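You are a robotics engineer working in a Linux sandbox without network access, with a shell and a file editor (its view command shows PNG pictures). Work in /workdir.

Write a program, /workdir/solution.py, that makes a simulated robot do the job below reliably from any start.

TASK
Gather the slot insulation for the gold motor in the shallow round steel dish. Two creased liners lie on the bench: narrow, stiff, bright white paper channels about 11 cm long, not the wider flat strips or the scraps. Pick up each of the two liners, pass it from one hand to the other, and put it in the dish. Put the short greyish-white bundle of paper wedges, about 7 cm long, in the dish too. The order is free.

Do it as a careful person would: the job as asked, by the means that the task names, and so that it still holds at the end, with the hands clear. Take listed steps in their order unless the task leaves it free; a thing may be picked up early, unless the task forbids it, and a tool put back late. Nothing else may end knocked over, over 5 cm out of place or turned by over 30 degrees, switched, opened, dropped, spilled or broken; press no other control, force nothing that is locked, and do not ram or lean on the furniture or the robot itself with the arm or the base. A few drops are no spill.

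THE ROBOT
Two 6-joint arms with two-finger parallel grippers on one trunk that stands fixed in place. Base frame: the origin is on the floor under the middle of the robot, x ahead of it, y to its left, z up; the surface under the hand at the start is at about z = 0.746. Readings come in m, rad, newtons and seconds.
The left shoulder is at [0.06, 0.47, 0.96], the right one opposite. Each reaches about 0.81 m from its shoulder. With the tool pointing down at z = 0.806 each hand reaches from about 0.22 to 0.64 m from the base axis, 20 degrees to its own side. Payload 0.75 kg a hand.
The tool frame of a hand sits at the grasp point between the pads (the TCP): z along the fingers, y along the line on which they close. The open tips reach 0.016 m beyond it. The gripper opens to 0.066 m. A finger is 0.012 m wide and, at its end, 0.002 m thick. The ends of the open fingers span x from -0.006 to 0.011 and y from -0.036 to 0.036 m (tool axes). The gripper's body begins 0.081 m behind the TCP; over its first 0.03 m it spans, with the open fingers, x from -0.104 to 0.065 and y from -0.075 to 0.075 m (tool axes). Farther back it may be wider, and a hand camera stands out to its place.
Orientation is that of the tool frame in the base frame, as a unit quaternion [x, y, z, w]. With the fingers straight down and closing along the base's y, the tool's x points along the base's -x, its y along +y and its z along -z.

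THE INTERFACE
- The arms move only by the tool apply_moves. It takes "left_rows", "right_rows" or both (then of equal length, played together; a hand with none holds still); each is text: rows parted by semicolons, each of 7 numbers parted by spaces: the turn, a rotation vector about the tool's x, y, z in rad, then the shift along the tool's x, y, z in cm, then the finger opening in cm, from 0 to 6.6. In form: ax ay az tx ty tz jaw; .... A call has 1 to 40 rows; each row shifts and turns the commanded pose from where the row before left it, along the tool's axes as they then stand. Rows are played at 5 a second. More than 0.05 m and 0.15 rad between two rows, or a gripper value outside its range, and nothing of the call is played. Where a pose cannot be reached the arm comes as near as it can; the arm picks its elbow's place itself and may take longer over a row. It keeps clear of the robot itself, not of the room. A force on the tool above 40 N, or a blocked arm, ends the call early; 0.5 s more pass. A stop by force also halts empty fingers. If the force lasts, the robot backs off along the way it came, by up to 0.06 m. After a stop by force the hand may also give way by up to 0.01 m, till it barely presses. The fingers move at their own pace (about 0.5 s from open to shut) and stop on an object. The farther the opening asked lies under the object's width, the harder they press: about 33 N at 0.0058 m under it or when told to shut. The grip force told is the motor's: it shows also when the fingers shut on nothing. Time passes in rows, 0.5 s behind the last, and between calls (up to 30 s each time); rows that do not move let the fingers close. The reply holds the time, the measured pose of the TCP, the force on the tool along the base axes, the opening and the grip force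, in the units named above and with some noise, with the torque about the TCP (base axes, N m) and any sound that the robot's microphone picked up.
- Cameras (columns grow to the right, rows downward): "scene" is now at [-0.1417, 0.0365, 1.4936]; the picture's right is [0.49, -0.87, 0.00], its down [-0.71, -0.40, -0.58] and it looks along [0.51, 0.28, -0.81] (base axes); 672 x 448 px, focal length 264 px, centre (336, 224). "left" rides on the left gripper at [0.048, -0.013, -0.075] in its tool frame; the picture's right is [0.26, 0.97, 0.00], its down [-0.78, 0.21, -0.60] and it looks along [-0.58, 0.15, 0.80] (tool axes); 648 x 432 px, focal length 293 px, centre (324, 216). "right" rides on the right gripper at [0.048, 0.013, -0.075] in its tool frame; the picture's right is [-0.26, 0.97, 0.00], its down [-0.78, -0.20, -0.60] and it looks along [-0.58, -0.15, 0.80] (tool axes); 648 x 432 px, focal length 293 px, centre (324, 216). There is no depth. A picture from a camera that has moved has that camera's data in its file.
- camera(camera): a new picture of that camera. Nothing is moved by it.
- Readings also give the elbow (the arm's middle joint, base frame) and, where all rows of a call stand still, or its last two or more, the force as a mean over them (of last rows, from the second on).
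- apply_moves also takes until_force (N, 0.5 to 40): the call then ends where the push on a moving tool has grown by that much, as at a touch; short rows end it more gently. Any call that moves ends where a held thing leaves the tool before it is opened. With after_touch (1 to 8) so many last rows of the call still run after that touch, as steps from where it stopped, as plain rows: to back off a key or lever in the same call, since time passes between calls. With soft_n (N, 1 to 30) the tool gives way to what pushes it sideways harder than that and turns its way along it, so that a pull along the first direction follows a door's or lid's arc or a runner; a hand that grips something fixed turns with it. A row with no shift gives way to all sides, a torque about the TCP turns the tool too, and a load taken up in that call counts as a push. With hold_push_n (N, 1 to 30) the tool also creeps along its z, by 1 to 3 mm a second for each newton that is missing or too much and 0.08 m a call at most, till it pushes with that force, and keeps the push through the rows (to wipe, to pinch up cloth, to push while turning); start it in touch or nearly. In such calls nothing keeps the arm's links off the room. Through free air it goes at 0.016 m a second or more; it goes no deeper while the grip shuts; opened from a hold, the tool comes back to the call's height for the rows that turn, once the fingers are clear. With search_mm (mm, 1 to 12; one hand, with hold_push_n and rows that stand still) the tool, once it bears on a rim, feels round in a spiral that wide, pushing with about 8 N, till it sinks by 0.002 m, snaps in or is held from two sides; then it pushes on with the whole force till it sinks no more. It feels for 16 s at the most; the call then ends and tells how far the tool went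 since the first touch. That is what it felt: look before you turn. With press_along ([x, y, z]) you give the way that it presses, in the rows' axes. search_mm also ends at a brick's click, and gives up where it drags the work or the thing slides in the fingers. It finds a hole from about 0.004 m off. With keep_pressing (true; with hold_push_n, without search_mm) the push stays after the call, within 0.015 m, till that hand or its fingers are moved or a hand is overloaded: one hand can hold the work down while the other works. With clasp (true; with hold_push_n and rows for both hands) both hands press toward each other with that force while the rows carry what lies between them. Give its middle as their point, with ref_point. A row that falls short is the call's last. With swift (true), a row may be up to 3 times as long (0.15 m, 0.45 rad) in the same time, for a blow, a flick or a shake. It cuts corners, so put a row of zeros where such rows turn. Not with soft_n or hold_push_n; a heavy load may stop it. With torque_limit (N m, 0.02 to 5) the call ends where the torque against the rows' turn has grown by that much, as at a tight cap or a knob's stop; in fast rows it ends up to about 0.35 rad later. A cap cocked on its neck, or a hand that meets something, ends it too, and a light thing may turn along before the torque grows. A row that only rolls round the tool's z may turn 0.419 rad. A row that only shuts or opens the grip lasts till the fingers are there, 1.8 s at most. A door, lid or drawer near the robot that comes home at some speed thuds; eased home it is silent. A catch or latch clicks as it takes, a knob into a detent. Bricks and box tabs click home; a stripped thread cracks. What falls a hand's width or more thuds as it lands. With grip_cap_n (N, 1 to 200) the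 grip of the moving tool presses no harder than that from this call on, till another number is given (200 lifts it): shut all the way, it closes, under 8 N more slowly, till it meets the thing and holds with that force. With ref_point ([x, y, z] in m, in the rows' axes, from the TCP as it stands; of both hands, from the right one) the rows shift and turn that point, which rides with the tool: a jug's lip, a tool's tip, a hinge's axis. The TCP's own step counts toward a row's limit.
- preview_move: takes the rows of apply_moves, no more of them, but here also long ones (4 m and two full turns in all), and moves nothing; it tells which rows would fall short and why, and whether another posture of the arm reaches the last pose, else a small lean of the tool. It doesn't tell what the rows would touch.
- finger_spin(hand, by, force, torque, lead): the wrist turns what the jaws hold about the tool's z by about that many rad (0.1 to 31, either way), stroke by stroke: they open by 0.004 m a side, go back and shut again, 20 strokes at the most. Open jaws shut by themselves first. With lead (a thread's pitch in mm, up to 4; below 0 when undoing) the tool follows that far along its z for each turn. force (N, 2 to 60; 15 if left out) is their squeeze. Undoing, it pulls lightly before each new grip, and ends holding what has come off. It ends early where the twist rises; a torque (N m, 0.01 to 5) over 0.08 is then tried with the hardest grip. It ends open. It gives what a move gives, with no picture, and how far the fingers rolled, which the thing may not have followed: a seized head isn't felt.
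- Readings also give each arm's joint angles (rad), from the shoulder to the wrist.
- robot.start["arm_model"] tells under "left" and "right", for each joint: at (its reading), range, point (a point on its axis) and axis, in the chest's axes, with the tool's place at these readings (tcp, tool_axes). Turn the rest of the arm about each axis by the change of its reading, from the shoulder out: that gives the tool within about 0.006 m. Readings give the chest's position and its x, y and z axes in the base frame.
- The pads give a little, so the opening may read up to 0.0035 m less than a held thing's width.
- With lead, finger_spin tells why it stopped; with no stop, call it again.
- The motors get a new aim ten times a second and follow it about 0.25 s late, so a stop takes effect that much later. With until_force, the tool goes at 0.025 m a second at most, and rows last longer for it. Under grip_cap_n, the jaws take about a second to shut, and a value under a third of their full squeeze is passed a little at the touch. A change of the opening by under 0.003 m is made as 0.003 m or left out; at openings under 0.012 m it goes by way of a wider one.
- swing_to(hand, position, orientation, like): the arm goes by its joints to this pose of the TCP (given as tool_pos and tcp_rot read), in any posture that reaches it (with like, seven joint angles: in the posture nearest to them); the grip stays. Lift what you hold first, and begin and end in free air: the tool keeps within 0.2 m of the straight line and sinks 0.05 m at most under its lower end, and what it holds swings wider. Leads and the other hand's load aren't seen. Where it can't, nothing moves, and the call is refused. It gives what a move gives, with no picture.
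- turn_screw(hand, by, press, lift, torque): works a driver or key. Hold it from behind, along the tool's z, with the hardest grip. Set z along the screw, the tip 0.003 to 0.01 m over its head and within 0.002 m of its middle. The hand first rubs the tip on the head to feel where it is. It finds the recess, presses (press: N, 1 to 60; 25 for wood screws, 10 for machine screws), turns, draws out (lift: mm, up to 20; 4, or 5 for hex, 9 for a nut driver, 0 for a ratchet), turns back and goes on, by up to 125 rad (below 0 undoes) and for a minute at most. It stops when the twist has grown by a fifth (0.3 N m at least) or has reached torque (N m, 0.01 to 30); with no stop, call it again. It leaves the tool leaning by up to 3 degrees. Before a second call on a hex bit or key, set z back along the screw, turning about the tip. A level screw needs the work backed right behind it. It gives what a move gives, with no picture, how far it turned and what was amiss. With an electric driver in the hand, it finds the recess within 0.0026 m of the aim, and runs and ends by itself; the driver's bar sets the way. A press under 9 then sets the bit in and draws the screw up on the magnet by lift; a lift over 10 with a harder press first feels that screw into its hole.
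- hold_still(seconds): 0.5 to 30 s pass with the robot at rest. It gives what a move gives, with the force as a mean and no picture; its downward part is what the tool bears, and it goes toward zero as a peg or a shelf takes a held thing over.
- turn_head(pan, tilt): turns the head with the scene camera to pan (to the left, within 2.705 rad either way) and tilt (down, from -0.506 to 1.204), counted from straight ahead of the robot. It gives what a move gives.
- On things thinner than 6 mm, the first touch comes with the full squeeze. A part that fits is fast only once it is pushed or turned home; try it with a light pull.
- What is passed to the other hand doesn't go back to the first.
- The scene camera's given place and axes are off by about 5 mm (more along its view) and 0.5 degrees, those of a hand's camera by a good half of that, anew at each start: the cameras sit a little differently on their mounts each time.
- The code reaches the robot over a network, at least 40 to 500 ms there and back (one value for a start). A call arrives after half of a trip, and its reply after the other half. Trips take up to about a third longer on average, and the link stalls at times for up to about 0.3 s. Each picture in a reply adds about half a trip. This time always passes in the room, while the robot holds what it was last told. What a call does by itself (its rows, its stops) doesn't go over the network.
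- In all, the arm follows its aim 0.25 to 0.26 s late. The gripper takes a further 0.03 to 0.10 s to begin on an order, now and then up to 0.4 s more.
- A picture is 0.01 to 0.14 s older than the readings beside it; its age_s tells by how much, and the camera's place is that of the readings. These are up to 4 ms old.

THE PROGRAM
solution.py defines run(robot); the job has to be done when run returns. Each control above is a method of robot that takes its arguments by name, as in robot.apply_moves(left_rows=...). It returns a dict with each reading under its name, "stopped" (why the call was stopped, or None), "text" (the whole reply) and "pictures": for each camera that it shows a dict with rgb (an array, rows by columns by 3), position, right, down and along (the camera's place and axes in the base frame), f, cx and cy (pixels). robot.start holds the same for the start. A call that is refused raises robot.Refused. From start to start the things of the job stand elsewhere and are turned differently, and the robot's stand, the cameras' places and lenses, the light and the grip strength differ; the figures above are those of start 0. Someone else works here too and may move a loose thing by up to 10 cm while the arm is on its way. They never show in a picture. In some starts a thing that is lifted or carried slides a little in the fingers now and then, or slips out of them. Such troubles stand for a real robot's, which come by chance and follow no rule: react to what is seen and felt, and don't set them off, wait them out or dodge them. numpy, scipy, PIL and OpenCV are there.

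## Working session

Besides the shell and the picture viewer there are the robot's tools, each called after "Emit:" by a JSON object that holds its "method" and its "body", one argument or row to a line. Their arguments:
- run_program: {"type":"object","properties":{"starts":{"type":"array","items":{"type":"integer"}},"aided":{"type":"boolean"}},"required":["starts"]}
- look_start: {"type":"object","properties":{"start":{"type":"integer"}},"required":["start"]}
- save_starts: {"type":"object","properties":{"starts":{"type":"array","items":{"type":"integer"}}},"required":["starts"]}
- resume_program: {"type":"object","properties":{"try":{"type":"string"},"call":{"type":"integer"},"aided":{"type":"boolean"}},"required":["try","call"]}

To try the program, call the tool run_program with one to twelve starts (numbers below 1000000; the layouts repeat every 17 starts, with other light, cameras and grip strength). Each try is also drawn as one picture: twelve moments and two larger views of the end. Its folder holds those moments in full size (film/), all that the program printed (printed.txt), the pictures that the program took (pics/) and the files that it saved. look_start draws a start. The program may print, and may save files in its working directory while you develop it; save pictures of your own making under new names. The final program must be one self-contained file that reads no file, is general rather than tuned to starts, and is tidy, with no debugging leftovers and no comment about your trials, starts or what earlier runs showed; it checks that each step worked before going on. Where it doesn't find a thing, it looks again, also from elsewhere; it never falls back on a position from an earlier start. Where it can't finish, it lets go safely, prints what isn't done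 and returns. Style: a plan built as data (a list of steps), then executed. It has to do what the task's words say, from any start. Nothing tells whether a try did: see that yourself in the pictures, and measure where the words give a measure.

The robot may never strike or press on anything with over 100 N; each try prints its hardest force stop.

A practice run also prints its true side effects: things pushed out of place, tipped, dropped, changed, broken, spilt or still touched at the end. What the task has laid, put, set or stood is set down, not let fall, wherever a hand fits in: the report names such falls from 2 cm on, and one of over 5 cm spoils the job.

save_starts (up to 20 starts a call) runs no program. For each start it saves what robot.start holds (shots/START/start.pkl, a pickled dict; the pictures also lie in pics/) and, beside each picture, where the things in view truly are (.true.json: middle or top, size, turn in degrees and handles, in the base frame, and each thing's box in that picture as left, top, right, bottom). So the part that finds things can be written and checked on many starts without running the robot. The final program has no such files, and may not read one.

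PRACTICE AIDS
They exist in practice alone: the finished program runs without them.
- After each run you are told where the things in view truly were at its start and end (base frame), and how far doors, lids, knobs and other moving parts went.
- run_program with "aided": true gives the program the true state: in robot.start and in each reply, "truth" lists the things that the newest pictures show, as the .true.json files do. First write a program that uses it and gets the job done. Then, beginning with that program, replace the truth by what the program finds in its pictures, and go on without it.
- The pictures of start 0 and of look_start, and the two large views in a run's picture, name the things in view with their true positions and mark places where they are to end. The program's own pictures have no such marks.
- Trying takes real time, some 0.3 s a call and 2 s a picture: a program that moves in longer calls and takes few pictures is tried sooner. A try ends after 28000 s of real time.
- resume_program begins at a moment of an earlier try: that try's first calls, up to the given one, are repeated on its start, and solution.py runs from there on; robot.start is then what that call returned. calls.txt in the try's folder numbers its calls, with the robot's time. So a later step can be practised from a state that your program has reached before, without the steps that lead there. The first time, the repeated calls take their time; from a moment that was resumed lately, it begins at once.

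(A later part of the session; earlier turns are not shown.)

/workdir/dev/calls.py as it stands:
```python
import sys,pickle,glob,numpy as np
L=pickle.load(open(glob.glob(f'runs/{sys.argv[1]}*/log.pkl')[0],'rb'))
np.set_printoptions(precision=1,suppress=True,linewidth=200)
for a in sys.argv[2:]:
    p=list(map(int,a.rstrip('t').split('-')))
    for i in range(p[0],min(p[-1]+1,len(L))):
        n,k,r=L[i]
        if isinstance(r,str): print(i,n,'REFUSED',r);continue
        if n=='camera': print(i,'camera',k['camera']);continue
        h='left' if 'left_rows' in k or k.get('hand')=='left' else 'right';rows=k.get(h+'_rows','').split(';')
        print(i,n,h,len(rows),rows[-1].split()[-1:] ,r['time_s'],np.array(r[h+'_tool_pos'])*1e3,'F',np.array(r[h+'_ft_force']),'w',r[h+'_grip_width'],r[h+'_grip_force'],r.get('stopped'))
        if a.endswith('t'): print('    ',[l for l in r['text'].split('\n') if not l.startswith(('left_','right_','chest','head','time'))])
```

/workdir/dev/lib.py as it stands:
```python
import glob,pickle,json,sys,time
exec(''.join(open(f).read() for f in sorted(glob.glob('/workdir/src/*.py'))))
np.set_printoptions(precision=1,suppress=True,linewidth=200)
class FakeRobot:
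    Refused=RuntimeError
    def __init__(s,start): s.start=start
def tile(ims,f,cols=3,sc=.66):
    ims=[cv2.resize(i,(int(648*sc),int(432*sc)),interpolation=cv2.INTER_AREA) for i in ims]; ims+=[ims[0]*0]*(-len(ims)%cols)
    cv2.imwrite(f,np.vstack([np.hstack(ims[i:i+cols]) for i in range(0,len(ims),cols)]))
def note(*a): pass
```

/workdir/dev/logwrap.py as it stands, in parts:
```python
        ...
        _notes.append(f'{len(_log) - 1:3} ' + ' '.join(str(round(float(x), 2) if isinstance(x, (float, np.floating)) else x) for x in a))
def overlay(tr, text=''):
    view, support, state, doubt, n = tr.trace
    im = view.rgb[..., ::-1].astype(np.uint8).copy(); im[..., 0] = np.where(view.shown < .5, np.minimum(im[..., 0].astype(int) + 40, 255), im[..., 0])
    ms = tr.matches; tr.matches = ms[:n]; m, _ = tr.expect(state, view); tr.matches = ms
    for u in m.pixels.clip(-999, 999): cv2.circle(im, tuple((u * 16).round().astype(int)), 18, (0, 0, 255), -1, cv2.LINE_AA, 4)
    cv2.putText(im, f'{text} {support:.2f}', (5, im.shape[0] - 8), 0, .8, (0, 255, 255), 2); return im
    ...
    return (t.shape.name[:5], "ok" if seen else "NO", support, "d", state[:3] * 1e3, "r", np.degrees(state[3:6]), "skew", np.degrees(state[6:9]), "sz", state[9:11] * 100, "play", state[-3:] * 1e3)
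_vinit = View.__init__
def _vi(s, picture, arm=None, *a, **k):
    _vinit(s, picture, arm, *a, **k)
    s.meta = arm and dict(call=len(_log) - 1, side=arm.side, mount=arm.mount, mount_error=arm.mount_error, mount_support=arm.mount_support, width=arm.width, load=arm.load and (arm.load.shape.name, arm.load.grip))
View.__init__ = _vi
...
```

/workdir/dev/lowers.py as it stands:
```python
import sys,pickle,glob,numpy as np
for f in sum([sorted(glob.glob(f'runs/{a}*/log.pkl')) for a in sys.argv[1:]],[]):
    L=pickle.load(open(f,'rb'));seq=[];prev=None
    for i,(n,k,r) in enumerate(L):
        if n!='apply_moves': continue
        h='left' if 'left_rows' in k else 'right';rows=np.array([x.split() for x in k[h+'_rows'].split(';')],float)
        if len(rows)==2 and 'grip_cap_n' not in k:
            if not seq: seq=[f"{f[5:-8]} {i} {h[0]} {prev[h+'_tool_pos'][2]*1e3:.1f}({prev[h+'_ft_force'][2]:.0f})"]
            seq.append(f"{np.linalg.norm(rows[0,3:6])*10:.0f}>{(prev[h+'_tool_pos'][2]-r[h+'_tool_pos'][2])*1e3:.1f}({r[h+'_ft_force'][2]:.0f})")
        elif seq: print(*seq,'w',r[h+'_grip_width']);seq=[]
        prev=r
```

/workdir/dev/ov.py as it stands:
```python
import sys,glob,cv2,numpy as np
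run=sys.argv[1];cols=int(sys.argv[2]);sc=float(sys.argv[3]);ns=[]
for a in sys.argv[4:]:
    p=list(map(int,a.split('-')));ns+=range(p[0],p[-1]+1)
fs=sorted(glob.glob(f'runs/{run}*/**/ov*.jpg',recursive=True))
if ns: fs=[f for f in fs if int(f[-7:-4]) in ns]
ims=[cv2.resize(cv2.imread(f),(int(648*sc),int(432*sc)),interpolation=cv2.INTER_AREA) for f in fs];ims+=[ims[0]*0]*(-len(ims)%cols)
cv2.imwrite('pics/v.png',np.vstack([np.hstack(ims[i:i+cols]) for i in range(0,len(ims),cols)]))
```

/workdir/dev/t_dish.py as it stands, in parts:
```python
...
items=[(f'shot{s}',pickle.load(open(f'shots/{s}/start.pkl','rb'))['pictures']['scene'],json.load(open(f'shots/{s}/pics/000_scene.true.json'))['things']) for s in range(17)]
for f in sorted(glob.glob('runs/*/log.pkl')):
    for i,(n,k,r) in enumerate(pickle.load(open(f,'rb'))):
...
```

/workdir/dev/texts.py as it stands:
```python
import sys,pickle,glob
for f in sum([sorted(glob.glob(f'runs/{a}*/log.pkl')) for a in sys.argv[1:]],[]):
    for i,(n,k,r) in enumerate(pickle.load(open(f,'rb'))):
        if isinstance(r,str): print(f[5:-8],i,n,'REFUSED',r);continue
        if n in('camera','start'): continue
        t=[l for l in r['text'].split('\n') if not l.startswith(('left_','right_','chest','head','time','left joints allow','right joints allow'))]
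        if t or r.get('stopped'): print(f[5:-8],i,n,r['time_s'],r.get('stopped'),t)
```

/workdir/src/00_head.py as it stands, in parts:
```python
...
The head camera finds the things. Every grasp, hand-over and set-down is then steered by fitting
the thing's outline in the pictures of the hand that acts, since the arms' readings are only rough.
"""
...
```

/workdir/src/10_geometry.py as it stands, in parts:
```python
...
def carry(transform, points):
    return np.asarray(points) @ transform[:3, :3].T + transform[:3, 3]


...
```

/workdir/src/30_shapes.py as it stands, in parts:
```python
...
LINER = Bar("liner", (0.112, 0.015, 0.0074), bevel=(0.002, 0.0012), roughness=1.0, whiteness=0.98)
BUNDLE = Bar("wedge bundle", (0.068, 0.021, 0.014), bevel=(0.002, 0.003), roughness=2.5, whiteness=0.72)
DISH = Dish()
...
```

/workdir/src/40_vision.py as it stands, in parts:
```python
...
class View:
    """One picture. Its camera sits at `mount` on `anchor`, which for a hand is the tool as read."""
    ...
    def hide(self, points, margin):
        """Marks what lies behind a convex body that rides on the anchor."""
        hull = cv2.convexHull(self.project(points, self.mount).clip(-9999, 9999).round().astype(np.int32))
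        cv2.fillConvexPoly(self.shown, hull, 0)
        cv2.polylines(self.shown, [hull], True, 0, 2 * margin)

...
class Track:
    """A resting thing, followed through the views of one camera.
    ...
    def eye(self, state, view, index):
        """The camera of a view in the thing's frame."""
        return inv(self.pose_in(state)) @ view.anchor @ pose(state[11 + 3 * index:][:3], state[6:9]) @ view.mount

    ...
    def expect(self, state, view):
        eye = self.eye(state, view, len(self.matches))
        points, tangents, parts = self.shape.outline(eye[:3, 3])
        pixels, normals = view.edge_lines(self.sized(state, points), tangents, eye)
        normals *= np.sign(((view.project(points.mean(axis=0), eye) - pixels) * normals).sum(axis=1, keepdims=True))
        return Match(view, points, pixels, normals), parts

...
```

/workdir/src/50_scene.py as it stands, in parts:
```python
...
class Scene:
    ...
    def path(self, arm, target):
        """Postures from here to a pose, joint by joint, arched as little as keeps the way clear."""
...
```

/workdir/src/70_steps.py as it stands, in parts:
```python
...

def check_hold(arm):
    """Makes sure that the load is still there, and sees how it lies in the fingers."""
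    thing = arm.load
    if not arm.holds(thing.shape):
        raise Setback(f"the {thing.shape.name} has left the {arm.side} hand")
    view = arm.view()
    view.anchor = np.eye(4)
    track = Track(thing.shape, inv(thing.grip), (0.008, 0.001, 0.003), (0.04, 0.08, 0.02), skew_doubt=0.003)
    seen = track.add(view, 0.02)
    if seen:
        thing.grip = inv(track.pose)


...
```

```bash
cd /workdir && python3 dev/texts.py 009 | cut -c1-250; grep -v travel runs/009_start14/notes.txt | cut -c1-150 | sed -n 1,200p | grep -n -B14 -A3 SETBACK | cut -d- -f2- | head -70
```

```text
 10 #2 liner ok 0.97 d [ 4.3  0.2 -5. ] r [0.2 0.4 0.4] skew [ 0.6 -0.9 -0.2] sz [ 0.1 -2.3] play [0.2 0.  0.2]
 12 #3 liner ok 0.95 d [ 4.3  0.2 -4.3] r [0.6 0.4 0.1] skew [ 0.7 -1.1 -0.5] sz [ 0.1 -2.8] play [ 0.1 -0.   0.2]
 15 lower -0.79 lag 0.0 Fz 4.0 4.75
 15 touch [-1.2 -0.2  0.2] grip [ 12.6  -0.  179.6]
 16 #4 liner ok 0.93 d [ 4.   0.3 -4.6] r [ 0.8  0.6 -0. ] skew [ 0.8 -1.2 -0.6] sz [ 0.1 -2.8] play [ 0.2 -0.1 -0.1]
 17 closed right 14.1 16.2
 19 #5 liner ok 0.93 d [-0.4 -0.3  0.5] r [-0.6 -0.5  0.2] skew [ 0. -0. -0.] sz [ 0.1 -1.4] play [ 0.   0.3 -0.1]
 19 28s hand_over left 1
 19 meet [340.  -0. 970.] -15.0 lean -32.0
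 21 #6 liner NO 0.49 d [ 3.  -1.9 -2.7] r [-0.2  2.6  0.3] skew [-0.  0. -0.] sz [ 0.  -0.6] play [-0.   1.9  0.3]
 23 mount left [ 0.4  2.2 -0.5] 0.63
 23 #7 liner ok 0.86 d [ 32.2 -12.2  21.2] r [1.6 0.7 1.3] skew [-1.5  0.2 -0.7] sz [-0. -1.] play [ 0.1  0.1 -0. ]
 25 #8 liner ok 0.63 d [33.5  0.7 19.3] r [ 1.5 -5.2  0. ] skew [-0.6 -2.3 -2.2] sz [ 0.1 -4.5] play [ 0.2 -0.1  0.5]
 27 #9 liner NO 0.53 d [33.1  1.7 18.6] r [ 0.2 -5.  -0.8] skew [-0.1 -2.5 -3.1] sz [-0.2 -3.9] play [-0.  -0.9  0.2]
23: 27 SETBACK the liner is not where the left hand looked for it
 27 50s withdraw
 33 64s survey
 35 survey 0 dish [539.2  35.2 763.1] can [ 600. -238.  750.] [350.2 161.9] [ 462.2 -119.5]
 35 65s hand_over left 1
 35 meet [340.  -0. 970.] -15.0 lean -32.0
 37 #10 liner NO 0.49 d [ 1.8 -1.8 -1.7] r [0.1 1.3 0.1] skew [-0.  0. -0.] sz [ 0.  -1.4] play [-0.   1.8  0.2]
 39 mount left [ 0.4  2.1 -0.7] 0.47
 39 #11 liner ok 0.84 d [ 31.6 -11.2  20.7] r [1.6 0.1 1.1] skew [-1.5  0.5 -0.7] sz [-0. -1.] play [ 0.1  0.1 -0. ]
 41 #12 liner ok 0.63 d [34.6  0.2 19.4] r [ 1.9 -5.7 -0. ] skew [-0.4 -2.5 -2.2] sz [ 0.1 -3.5] play [ 0.4 -0.1  0.4]
 43 #13 liner NO 0.52 d [33.3  1.8 18.6] r [ 0.6 -5.3 -0.8] skew [-0.1 -2.6 -2.9] sz [-0.2 -3.7] play [-0.4 -0.8  0.8]
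34: 43 SETBACK the liner is not where the left hand looked for it
 43 83s withdraw
 49 97s survey
 51 survey 0 dish [539.2  35.1 763.1] can [ 600. -238.  750.] [350.1 161.8] [ 461.6 -119.3]
-
 72 #20 dish ok 0.93 d [2.7 6.4 5.3] r [-0.9 -0.1  0. ] skew [-0.8  1.4  4. ] sz [ 0.8 -0.1] play [ 0.2  0.2 -0.1]
 74 #21 dish ok 0.93 d [4.1 7.1 4.3] r [-0.6 -0.   0. ] skew [-1.2  1.4  4.2] sz [ 1.2 -0. ] play [-0.  -0.4 -0.3]
 85 lower 11.59 lag 5.3 Fz 10.3 5.8
 85 placed [10.3 -8.1 -5.2] wanted [ 7.7 -9.2 -3.7] [-40.2 -23.8  48.2  -1.4  36.1  -4.5]
 88 167s go_home left
 90 174s pick_up left 0
 92 mount left [ 0.5  2.2 -0.5] 0.73
 92 #22 liner ok 0.96 d [-3.3 -1.2 -5.3] r [-0.2  0.4 -2.4] skew [ 0.6 -2.1  0.7] sz [-0.2  1.1] play [-0. -0. -0.]
 94 #23 liner ok 0.97 d [-1.   3.  -2.4] r [-0.8 -1.1 -2.9] skew [-0.1 -4.1  0.6] sz [-0.1  0. ] play [ 0.7 -0.   0.3]
 96 #24 liner ok 0.97 d [-0.5  3.4 -1.6] r [-1.2 -1.5 -3. ] skew [-0.2 -4.5  0.7] sz [-0.2 -0.2] play [ 0.4 -0.   0.5]
105 lower 6.72 lag 19.1 Fz 11.5 5.8
105 touch [ 5.7 -8.8  7.7] grip [0. 0. 0.]
106 #25 liner ok 0.98 d [-0.6  3.8 -1.9] r [-1.3 -1.8 -3.6] skew [-0.  -4.5  0.1] sz [-0.2 -0.5] play [ 0.2  0.2 -0. ]
107 closed left 0.0 17.1
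64:107 SETBACK the left hand missed the liner
107 199s withdraw
114 211s survey
116 survey 0 dish [538.5  34.5 763.4] can [ 600. -238.  750.] [357.1 154.6] [ 468.  -120.8]
```

```bash
cd /workdir && python3 dev/calls.py 009_start14 90-108; python3 dev/lowers.py 009 | cut -c1-200 | grep -v ' 10[0-9][0-9]\.' ; python3 dev/ov.py 009_start14 4 0.6 5-9 15-17 22-25
```

```text
90 swing_to left 1 [] 174.2 [ 329.4  469.6 1080.2] F [-0.2  0.7  3.6] w 0.066 0.0 None
91 apply_moves left 22 ['6.600000'] 179.3 [307.6 124.6 868.9] F [-8.  14.   0.8] w 0.066 0.2 None
92 camera left
93 apply_moves left 9 ['2.900000'] 182.5 [321.9 134.3 799.5] F [ 1.4 -4.   6.5] w 0.0282 0.1 None
94 camera left
95 apply_moves left 4 ['2.900000'] 184.4 [322.8 138.9 777.7] F [ 2.3 -4.   6.5] w 0.0282 0.1 None
96 camera left
97 apply_moves left 3 ['2.900000'] 186.2 [322.3 140.5 769.9] F [-10.8  10.9   3.7] w 0.0282 0.1 None
98 apply_moves left 3 ['2.900000'] 187.5 [322.9 137.8 772.4] F [ 0.7 -1.5 -8.3] w 0.0282 0.1 None
99 apply_moves left 3 ['2.900000'] 188.8 [324.6 135.7 773.8] F [ 4.5 -4.9 -5.4] w 0.0282 0.1 None
100 apply_moves left 3 ['2.900000'] 190.1 [325.6 134.8 773.8] F [ 2.6 -2.1 -2.4] w 0.0282 0.0 None
101 apply_moves left 3 ['2.900000'] 191.4 [326.1 133.6 773.7] F [ 0.1 -0.8  0.1] w 0.0282 0.1 None
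102 apply_moves left 3 ['2.900000'] 192.6 [327.  132.5 773.7] F [-0.5  0.6  1.9] w 0.0282 0.0 None
103 apply_moves left 3 ['2.900000'] 193.9 [328.3 131.1 773.9] F [ 0.3 -0.5  4. ] w 0.0282 0.1 None
104 apply_moves left 3 ['2.900000'] 195.3 [328.7 130.6 773.5] F [-2.7  2.7  8.6] w 0.0286 0.6 None
105 apply_moves left 3 ['2.900000'] 196.6 [329.3 130.3 773.4] F [-0.6  2.  11.5] w 0.029 1.5 None
106 camera left
107 apply_moves left 2 ['0.000000'] 199.3 [327.6 130.6 773.5] F [-4.1  3.7 17.2] w 0.0 17.1 None
108 apply_moves left 2 ['0.800000'] 200.4 [328.6 129.5 772.6] F [-4.   4.1 10.3] w 0.0079 0.0 None
009_start13 83 r 930.6(6) 6>6.7(6) w 0.037
```

View /workdir/pics/v.png

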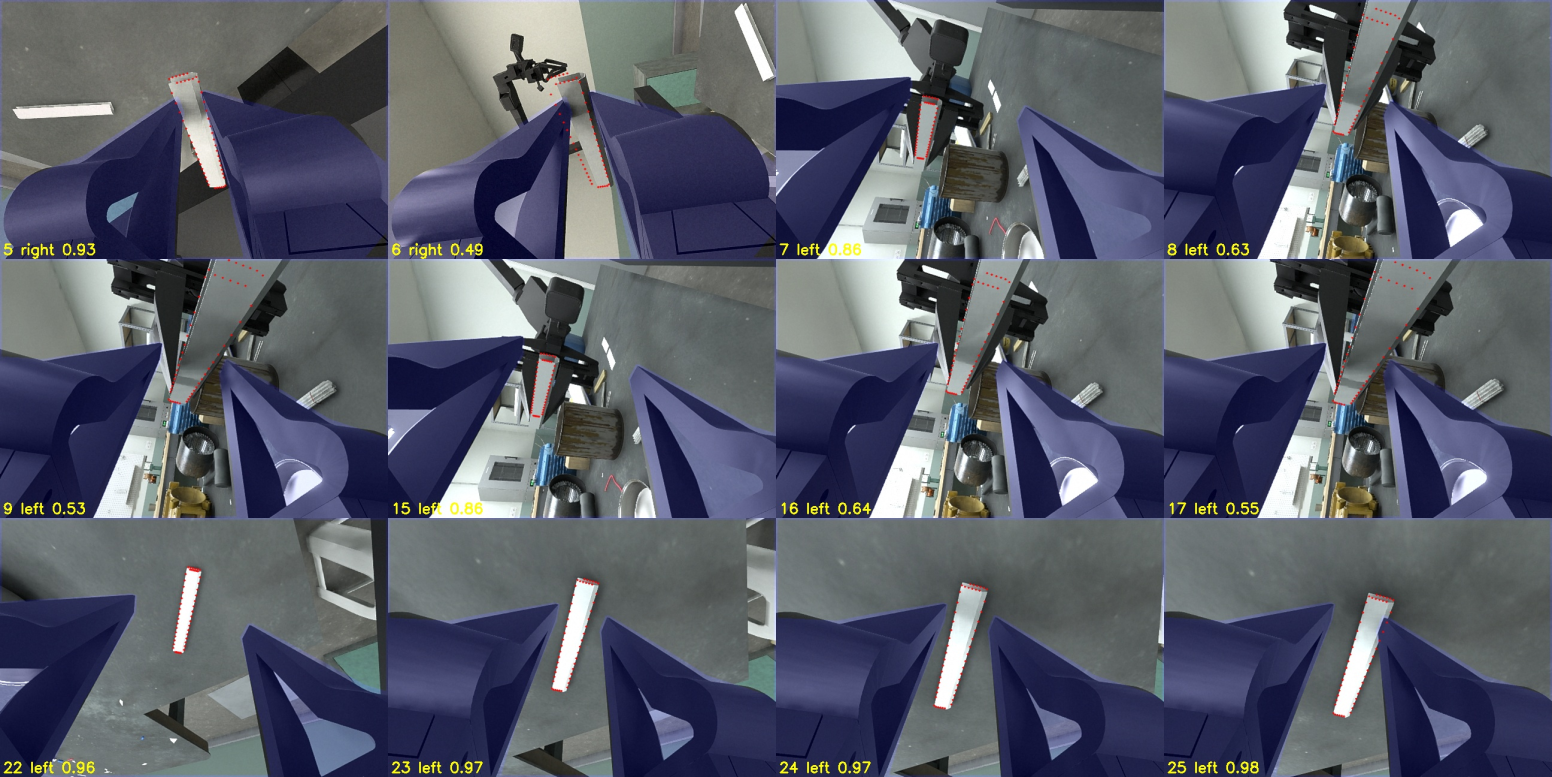

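```bash
cd /workdir && cat > dev/replay.py <<'E'
from lib import *
import types
_w=open('/workdir/dev/logwrap.py').read()
exec(_w[_w.index('def overlay'):_w.index('_vinit =')])
SH={s.name:s for s in(LINER,BUNDLE,DISH)}
def load(run):
    d=glob.glob(f'/workdir/runs/{run}')[0]
    return pickle.load(open(d+'/log.pkl','rb')),pickle.load(open(d+'/adds.pkl','rb'))
def pic(L,a): return L[a['call']][2]['pictures'][a['side']]
def mkarm(a): return types.SimpleNamespace(**{k:a[k] for k in('mount','mount_error','mount_support','width','side')})
def mkview(L,a):
    v=View(pic(L,a),mkarm(a))
    if 'check_hold' in a['callers']: v.anchor=np.eye(4)
    elif a['load']: v.hide(carry(inv(a['load'][1]),SH[a['load'][0]].points),8)
    return v
def runs(*pats): return [d.split('/')[-2] for p in pats for d in sorted(glob.glob(f'/workdir/runs/{p}/adds.pkl') or glob.glob(f'/workdir/runs/{p}*/adds.pkl'))]
def fmt(*a): return ' '.join(str(round(float(x),2) if isinstance(x,(float,np.floating)) else x) for x in a)
E
cat > /tmp/z.py <<'E'
import sys; sys.path.insert(0,'/workdir/dev')
from replay import *
ims=[]
for r in runs('009')[:6]:
    L,A=load(r)
    hs=[a for a in A if a['callers'][:2]==['look','hand_over']]
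    for a,s in ((hs[0],64),(hs[1],128)):
        v=mkview(L,a);t=Track(LINER,a['guess'],(1,1,1),(1,1,1));st=np.r_[a['state'][:11],0,0,0];m,_=t.expect(st,v);c=((m.pixels.min(0)+m.pixels.max(0))/2)
        im=cv2.getRectSubPix(v.rgb[...,::-1].astype(np.uint8),(s,2*s),tuple(c));ims.append(cv2.resize(im,(256,512),interpolation=cv2.INTER_CUBIC))
cv2.imwrite('/workdir/pics/v.png',np.vstack([np.hstack(ims[::2]),np.hstack(ims[1::2])]))
E
python3 /tmp/z.py; for r in runs/009*; do echo $r; grep -A7 meet $r/notes.txt | grep '#' | cut -c1-130 | head -4; done
```

```text
runs/009_start13
 23 #6 liner NO 0.48 d [-0.4 -1.6 -1.1] r [ 0.  -2.2 -0.1] skew [-0.  0. -0.] sz [ 0.  -1.3] play [0.  1.6 0.1]
 25 #7 liner ok 0.85 d [-28.  -31.1   2.4] r [ 0.4  0.3 -2.3] skew [ 0.1 -1.4  1.1] sz [ 0.  -1.2] play [-0.1  0.  -0.1]
 27 #8 liner ok 0.74 d [-30.8 -14.2   2.7] r [ 2.9  0.  -1.3] skew [-0.1  0.   1.8] sz [ 0.1 -4.8] play [-0.2  0.1  0.6]
 29 #9 liner ok 0.76 d [-24.6  -7.9   3.8] r [-2.4 -4.3 -1.5] skew [ 0.8 -3.6  1.3] sz [ 0.5 -9.6] play [0.8 0.4 0.6]
runs/009_start14
 21 #6 liner NO 0.49 d [ 3.  -1.9 -2.7] r [-0.2  2.6  0.3] skew [-0.  0. -0.] sz [ 0.  -0.6] play [-0.   1.9  0.3]
 23 #7 liner ok 0.86 d [ 32.2 -12.2  21.2] r [1.6 0.7 1.3] skew [-1.5  0.2 -0.7] sz [-0. -1.] play [ 0.1  0.1 -0. ]
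 25 #8 liner ok 0.63 d [33.5  0.7 19.3] r [ 1.5 -5.2  0. ] skew [-0.6 -2.3 -2.2] sz [ 0.1 -4.5] play [ 0.2 -0.1  0.5]
 27 #9 liner NO 0.53 d [33.1  1.7 18.6] r [ 0.2 -5.  -0.8] skew [-0.1 -2.5 -3.1] sz [-0.2 -3.9] play [-0.  -0.9  0.2]
runs/009_start2
 21 #6 liner NO 0.42 d [-0.8 -1.6 -2.7] r [0.1 1.3 0. ] skew [-0.  0. -0.] sz [-0.   0.1] play [0.  1.6 0.3]
 23 #7 liner ok 0.8 d [ 12.1 -14.   -5.2] r [-1.9 -2.  -2.5] skew [1.5 1.  1.1] sz [ 0.2 -2.9] play [ 0. -0. -0.]
 25 #8 liner ok 0.88 d [ 7.4 -4.5 -4.2] r [-3.7 -0.5 -1. ] skew [-0.1  0.2  3. ] sz [ 0.3 -6.6] play [-0.3  0.1  0.5]
 28 #9 liner ok 0.8 d [ 6.  -1.7 -3.5] r [-4.   0.2 -0.9] skew [ 0.2 -0.   3.1] sz [ 0.4 -8.7] play [0.1 0.  0.6]
runs/009_start3
 22 #6 liner ok 0.67 d [-4.6  0.2  0.4] r [ 0.2 -0.7  0.2] skew [0. 0. 0.] sz [-0.  -0.3] play [ 0.1 -0.2 -0. ]
 24 #7 liner ok 0.89 d [18.9 -4.6 -1.9] r [0.1 0.9 3.1] skew [-0.2  0.1 -1.5] sz [ 0.  -0.6] play [ 0. -0.  0.]
 26 #8 liner ok 0.83 d [18.3 -4.9 -2.2] r [-0.3  1.2  2.6] skew [ 0.2  0.4 -2.1] sz [-0.  -0.2] play [-0.1 -0.1 -0. ]
 28 #9 liner ok 0.84 d [18.6 -5.3 -2.4] r [0.  0.6 2.4] skew [ 0.3  0.2 -2.3] sz [-0.2  0.3] play [ 0.  -0.2  0.2]
runs/009_start7
 36 #6 liner NO 0.0 d [5.8 0.6 0.1] r [-0.7  3.6  0.2] skew [ 0. -0.  0.] sz [-0.  -0.2] play [-0.1 -0.6 -0. ]
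 38 #7 liner ok 0.93 d [20.2  4.   4.2] r [1.4 2.6 1.8] skew [-0.6 -0.8 -0.9] sz [-0.1  0.4] play [ 0.1 -0.   0. ]
 40 #8 liner ok 0.87 d [19.   5.6  5. ] r [2.8 3.4 0.5] skew [ 0.   0.  -1.9] sz [0. 0.] play [ 0.  -0.2 -0.1]
 42 #9 liner ok 0.74 d [19.   4.6  5.2] r [3.5 3.7 0.5] skew [-0.2 -0.1 -2. ] sz [ 0.2 -0.7] play [ 0.1 -0.  -0.1]
runs/009_start9
 22 #6 liner NO 0.4 d [ 5.2  1.8 -1.9] r [-0.6 -0.6  0.1] skew [0. 0. 0.] sz [ 0.  -1.3] play [-0.1 -1.8  0.2]
 24 #7 liner ok 0.87 d [-28.5  20.1   8.7] r [-0.8 -1.   3.8] skew [ 0.2 -0.6 -1.8] sz [ 0.  -0.7] play [-0.1 -0.  -0.1]
 28 #8 liner ok 0.64 d [-27.3   2.    6.7] r [-2.1 -1.1  4.7] skew [ 0.7 -1.8 -1.1] sz [ 0.1 -6.5] play [0.3 0.4 0.8]
 31 #9 liner ok 0.7 d [-25.8  -4.1   7.1] r [-0.7 -4.7  2.7] skew [ 0.9 -2.7 -2.5] sz [  0.5 -10.4] play [ 0.7 -0.2  0.8]
```

View /workdir/pics/v.png

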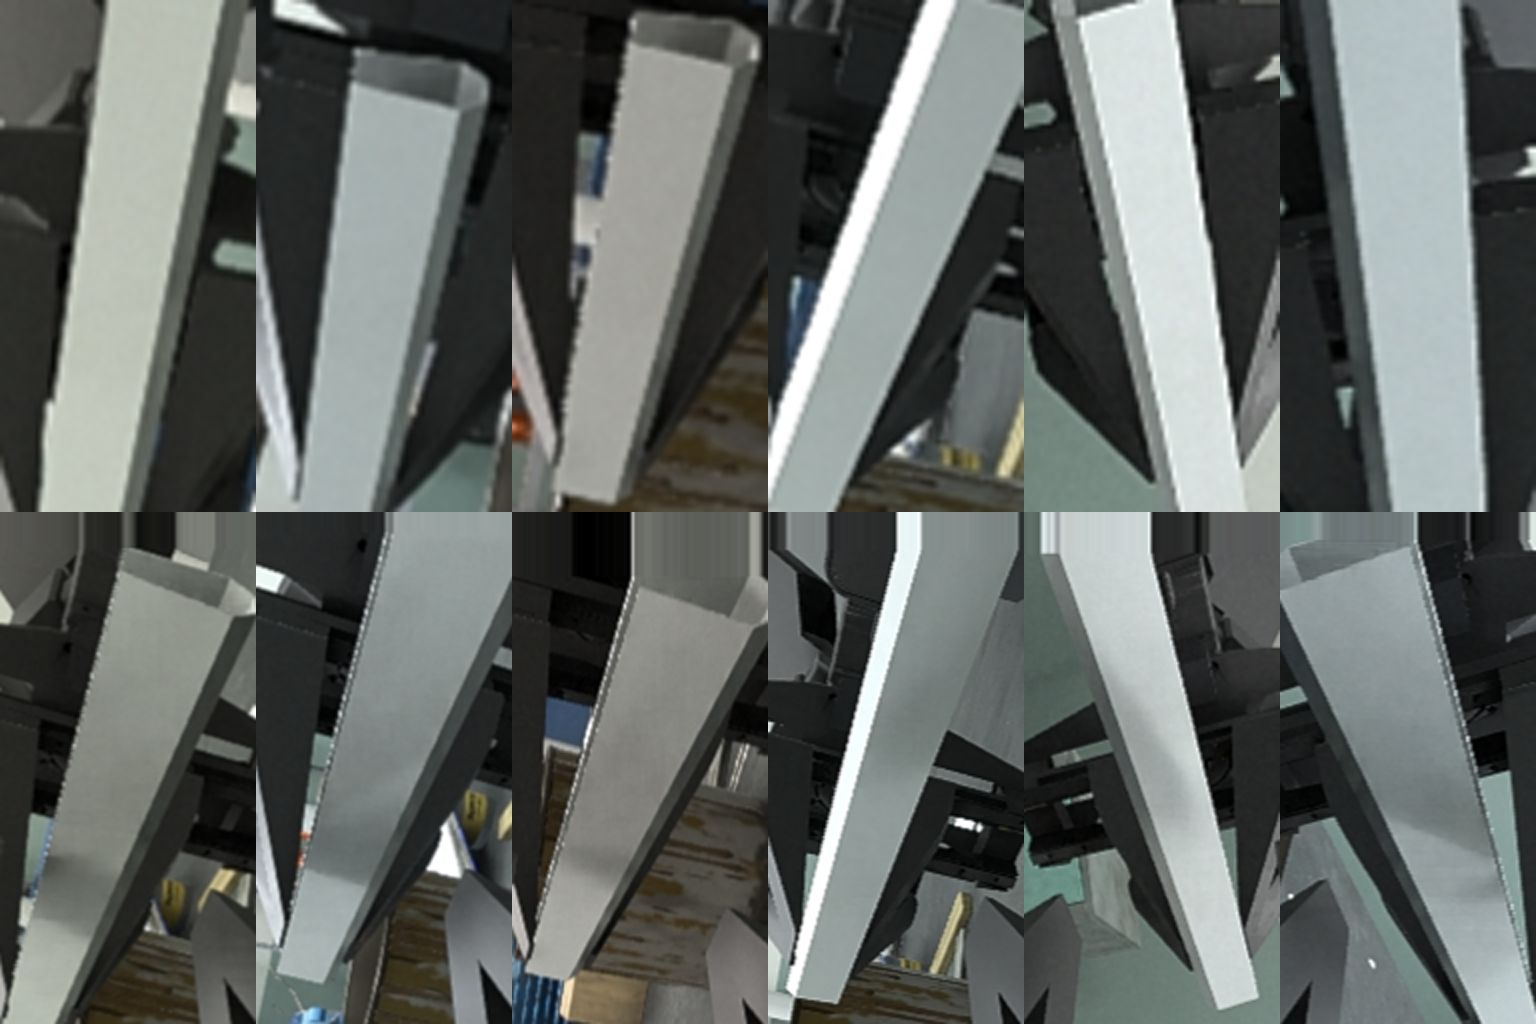

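```bash
cd /workdir && cat > dev/inhand.py <<'E'
from replay import *
ims=[]
for r in runs(*sys.argv[2:]):
    L,A=load(r)
    for i,a in enumerate(A):
        if a['callers'][0]=='check_hold' and a['shape'][0]==sys.argv[1][0] and a['callers'][1][:2] in sys.argv[1]:
            im=cv2.imread(f'runs/{r}/ov{i+1:03}.jpg')[:400,210:440].copy();cv2.putText(im,f"{r[9:]}#{i+1} {a['support']:.2f}",(3,390),0,.8,(0,255,255),2);ims.append(cv2.resize(im,(138,240),interpolation=cv2.INTER_AREA))
c=12;ims+=[ims[0]*0]*(-len(ims)%c);cv2.imwrite('pics/v.png',np.vstack([np.hstack(ims[i:i+c]) for i in range(0,len(ims),c)]))
E
python3 dev/inhand.py l,pi,ha,pu 009
```

```text
(no output)
```

View /workdir/pics/v.png

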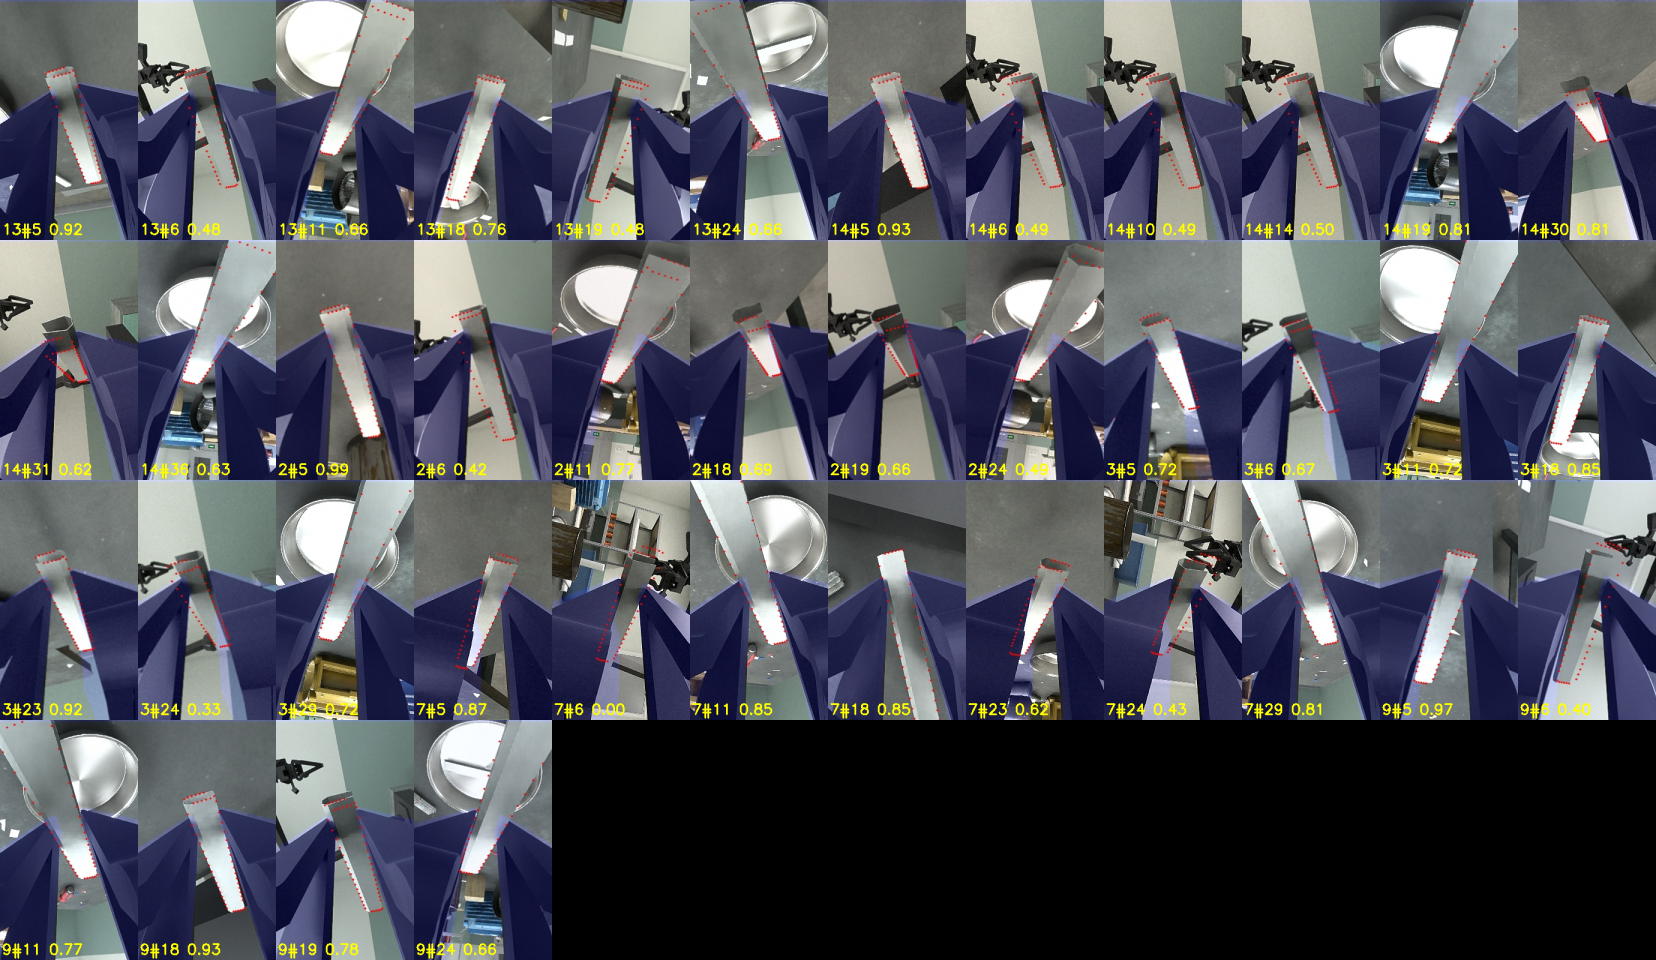

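```bash
cd /workdir && cat > dev/moves.py <<'E'
import sys,pickle,glob,numpy as np
for f in sum([sorted(glob.glob(f'runs/{a}*/log.pkl')) for a in sys.argv[1:]],[]):
    seen={};z0=None
    for i,(n,k,r) in enumerate(pickle.load(open(f,'rb'))):
        if isinstance(r,str) or not r.get('pictures'): continue
        for t in r.get('truth',[]):
            nm=next((w for w in('creased','bundle','dish','can') if w in t['name']),None)
            if not nm: continue
            c=np.array(t['centre'])*1e3
            if c[2]<(765 if nm=='creased' else 768 if nm=='bundle' else 900) and all(np.linalg.norm(c-o)>4 for _,o in seen.get(nm,[])): seen.setdefault(nm,[]).append((i,c))
    print(f[5:-8],*[nm+':'+' '.join(f'{i}({c[0]:.0f},{c[1]:.0f},{c[2]:.0f})' for i,c in v) for nm,v in seen.items() if nm!='can' or len(v)>1])
E
python3 dev/moves.py 006 007 009; grep -h mount runs/009*/notes.txt | awk '{$1="";print}' | head -60 | cut -c1-60 | paste - - - ; grep -h touch runs/009*/notes.txt | cut -c10-30 | paste - - - - - -
```

```text
006_start1 creased:0(387,96,746) 0(292,-48,746) 85(527,-16,759) dish:0(531,-24,763) bundle:0(415,-241,749)
007_start0 creased:0(324,257,750) 0(257,-18,750) 62(496,106,763) 131(319,61,750) 177(484,83,763) dish:0(490,94,767) bundle:0(392,-117,753)
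007_start4 creased:0(241,123,745) 0(238,-48,745) 107(477,9,758) 159(468,-8,758) 159(480,13,758) dish:0(473,1,762) bundle:0(432,-173,748)
007_start5 creased:0(407,19,764) 0(352,-142,764) dish:0(578,-18,781) bundle:0(563,-220,767)
009_start13 creased:0(407,206,758) 0(335,20,758) dish:0(482,43,775) bundle:0(450,-131,761)
009_start14 creased:0(353,166,751) 0(256,35,751) 88(545,49,764) 116(360,159,751) 166(533,30,764) dish:0(543,40,768) bundle:0(473,-116,754)
009_start2 creased:0(396,180,761) 0(376,-127,761) dish:0(577,87,778) bundle:0(477,-143,764) 140(341,-26,764)
009_start3 creased:0(357,262,761) 0(352,55,761) 82(339,51,761) dish:0(520,125,778) bundle:0(420,-115,764) 167(342,-2,764)
009_start7 creased:0(320,-91,745) 0(250,-297,745) 63(502,-312,758) 100(315,-99,745) 144(503,-292,758) dish:0(505,-304,762) bundle:0(262,-417,748)
009_start9 creased:0(423,225,750) 0(260,-29,750) 55(434,7,763) 140(439,8,763) dish:0(430,14,767) bundle:0(422,-137,753)
 mount left [ 2.4 -0.2 -3.3] 0.77	 mount left [ 2.4 -0.3 -3.4] 0.83	 mount right [-1.5 -0.6 -3.9] 0.8
 mount left [ 0.7 2.1 -0.3] 0.67	 mount left [0.7 2.3 0.1] 0.3	 mount right [0.7 1.4 0.9] 0.97
 mount left [ 0.4 2.2 -0.5] 0.63	 mount left [ 0.4 2.1 -0.7] 0.47	 mount left [ 0.5 2.1 -0.8] 0.53
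 mount left [ 0.5 2.2 -0.5] 0.73	 mount left [ 0.6 2.2 -0.7] 0.67	 mount left [-0.1 -1.8 -2.6] 0.67
 mount left [-0.1 -1.8 -2.6] 0.5	 mount right [-2.7 0.3 -2.6] 1.0	 mount left [-0.2 -1.8 -2.5] 0.43
 mount left [-0. -1.8 -2.9] 0.8	 mount left [1.3 1.3 2. ] 0.77	 mount left [1.3 1.2 1.9] 0.93
 mount right [-0.3 4.4 -0.2] 1.0	 mount left [ 4.1 -6.1 -0.3] 1.0	 mount right [ 1.3 -0.3 0.1] 0.93
 mount left [-1. -1.2 1.3] 0.63	 mount left [-1. -1.2 1. ] 1.0	 mount right [-2.5 -2. 7.2] 1.0
 [ 0.4 -0.1  0.5] gri	 [-0.6 -0.3  1.3] gri	 [4.9 6.9 3.5] grip [	 [-1.2 -0.2  0.2] gri	 [ 5.7 -8.8  7.7] gri	 [1.  0.5 3.3] grip [
 [0.3 1.5 4. ] grip [	 [-0.7 -1.   0.2] gri	 [ 0.6 -0.4  1.3] gri	 [-0.1 -0.6  1.9] gri	 [ 1.5 -0.8  6.3] gri	 [-0.1  1.3  4.1] gri
 [0.2 0.6 1. ] grip [	 [0.8 1.6 2.1] grip [	 [-0.8  0.1  3.1] gri	 [-0.7  0.5  4.7] gri	 [ 2.3 -7.2  1.4] gri	 [-0.5  1.1 -0.2] gri
 [ 2. -1.  2.] grip [	 [0.2 0.6 2.4] grip [	 [ 0.8 -1.7 -0.2] gri	 [1.3 0.3 1.6] grip [	 [0.6 0.5 4.3] grip [	
```

```bash
cd /workdir && grep -v travel runs/009_start7/notes.txt | sed -n 4,14p | cut -c1-150; python3 dev/calls.py 009_start7 8-34; python3 dev/ov.py 009_start7 3 0.8 3-5
```

```text
  4 3s survey
  6 survey 0 dish [ 493.  -301.1  763.5] can [ 288. -590.  750.] [309.1 -89.5] [ 240.5 -292.4] [ 253.9 -415.4]
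  6 5s pick_up left 0
  8 #1 liner ok 0.88 d [12.5 -0.8 -9. ] r [ 0.2 -0.4 -0.8] skew [-0.4  1.4  0.1] sz [ 0.  -1.9] play [ 0.  -0.  -0.1]
 10 #2 liner ok 0.97 d [ 9.4 -4.9 -9.9] r [0.5 0.  0.7] skew [0.9 2.4 1.4] sz [-0.2 -0.9] play [-0.3  0.3  0.1]
 14 #3 liner ok 0.99 d [ 8.9 -6.2 -9.1] r [ 0.9 -0.   2.2] skew [0.6 2.4 2.8] sz [-0.3 -1.2] play [0.1 1.1 0.4]
 30 lower 0.44 lag 1.4 Fz 7.8 5.55
 30 touch [ 2.3 -7.2  1.4] grip [ 6.  -8.  -0.4]
 31 #4 liner ok 0.96 d [ 8.9 -7.1 -8.7] r [ 0.9 -0.3  2.8] skew [0.7 2.2 3.3] sz [-0.3 -1.5] play [0.  1.1 0.2]
 32 closed left 13.8 15.1
 34 #5 liner ok 0.87 d [-1.2  0.2 -0.7] r [-0.6 -2.1 -0.3] skew [0. 0. 0.] sz [-0.   0.3] play [ 0.  -0.2  0.1]
8 camera left
9 apply_moves left 9 ['2.900000'] 16.7 [287.2 -79.8 792. ] F [-10.2  22.1   4.2] w 0.029 0.1 None
10 camera left
11 apply_moves left 4 ['2.900000'] 18.6 [279.1 -85.3 770.6] F [ 1.2 -0.8  5.3] w 0.029 0.1 None
12 apply_moves left 3 ['2.900000'] 19.8 [279.4 -83.7 766.3] F [  6.9 -19.7  -7.1] w 0.029 0.1 None
13 apply_moves left 3 ['2.900000'] 21.0 [280.  -86.9 772.2] F [-1.1  3.1 -7.8] w 0.029 0.0 None
14 camera left
15 apply_moves left 3 ['2.900000'] 22.6 [279.2 -84.9 764.5] F [  8.3 -26.3  -7. ] w 0.029 0.1 None
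16 apply_moves left 3 ['2.900000'] 23.7 [279.5 -85.7 764. ] F [  4.  -13.6  -8.1] w 0.029 0.1 None
17 apply_moves left 3 ['2.900000'] 24.9 [281.4 -90.  769.5] F [-1.4  1.3 -8. ] w 0.029 0.1 None
18 apply_moves left 3 ['2.900000'] 26.1 [280.6 -88.7 769. ] F [  6.9 -20.9  -7. ] w 0.029 0.1 None
19 apply_moves left 3 ['2.900000'] 27.3 [280.3 -87.6 767.8] F [  8.9 -25.3  -6.4] w 0.029 0.2 None
20 apply_moves left 3 ['2.900000'] 28.4 [280.4 -88.  767.8] F [ 1.9 -5.8 -3.9] w 0.029 0.0 None
21 apply_moves left 3 ['2.900000'] 29.6 [280.9 -89.4 768.1] F [  5.5 -15.1  -1.7] w 0.029 0.0 None
22 apply_moves left 3 ['2.900000'] 30.8 [281.3 -90.2 768.5] F [  4.  -12.2  -1.4] w 0.029 0.0 None
23 apply_moves left 3 ['2.900000'] 32.0 [281.7 -91.8 768.8] F [  4.1 -13.9  -0.6] w 0.029 0.1 None
24 apply_moves left 3 ['2.900000'] 33.1 [281.8 -92.3 768.9] F [ 0.3 -1.5  2.1] w 0.029 0.1 None
25 apply_moves left 3 ['2.900000'] 34.3 [282.1 -93.4 769.3] F [ 2.2 -6.   2.9] w 0.029 0.0 None
26 apply_moves left 3 ['2.900000'] 35.5 [282.3 -93.9 769.4] F [-3.   5.8  5.1] w 0.029 0.0 None
27 apply_moves left 3 ['2.900000'] 36.7 [283.1 -95.1 768.4] F [ 0.7 -4.4  4.9] w 0.029 0.1 None
28 apply_moves left 3 ['2.900000'] 37.8 [283.1 -95.2 768. ] F [-0.7  2.4  7.2] w 0.0292 0.3 None
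29 apply_moves left 3 ['2.900000'] 39.0 [282.8 -94.8 763.3] F [ 1.  -4.5  5.6] w 0.029 0.0 None
30 apply_moves left 3 ['2.900000'] 40.2 [282.8 -94.8 763.2] F [-2.6  5.   7.8] w 0.029 0.2 None
31 camera left
32 apply_moves left 2 ['0.000000'] 42.6 [283.7 -94.7 762. ] F [-3.2  8.4  7. ] w 0.0138 15.1 None
33 apply_moves left 9 ['0.000000'] 45.0 [283.7 -93.7 857.9] F [-0.3 -0.9 -8.9] w 0.0138 15.3 None
34 camera left
```

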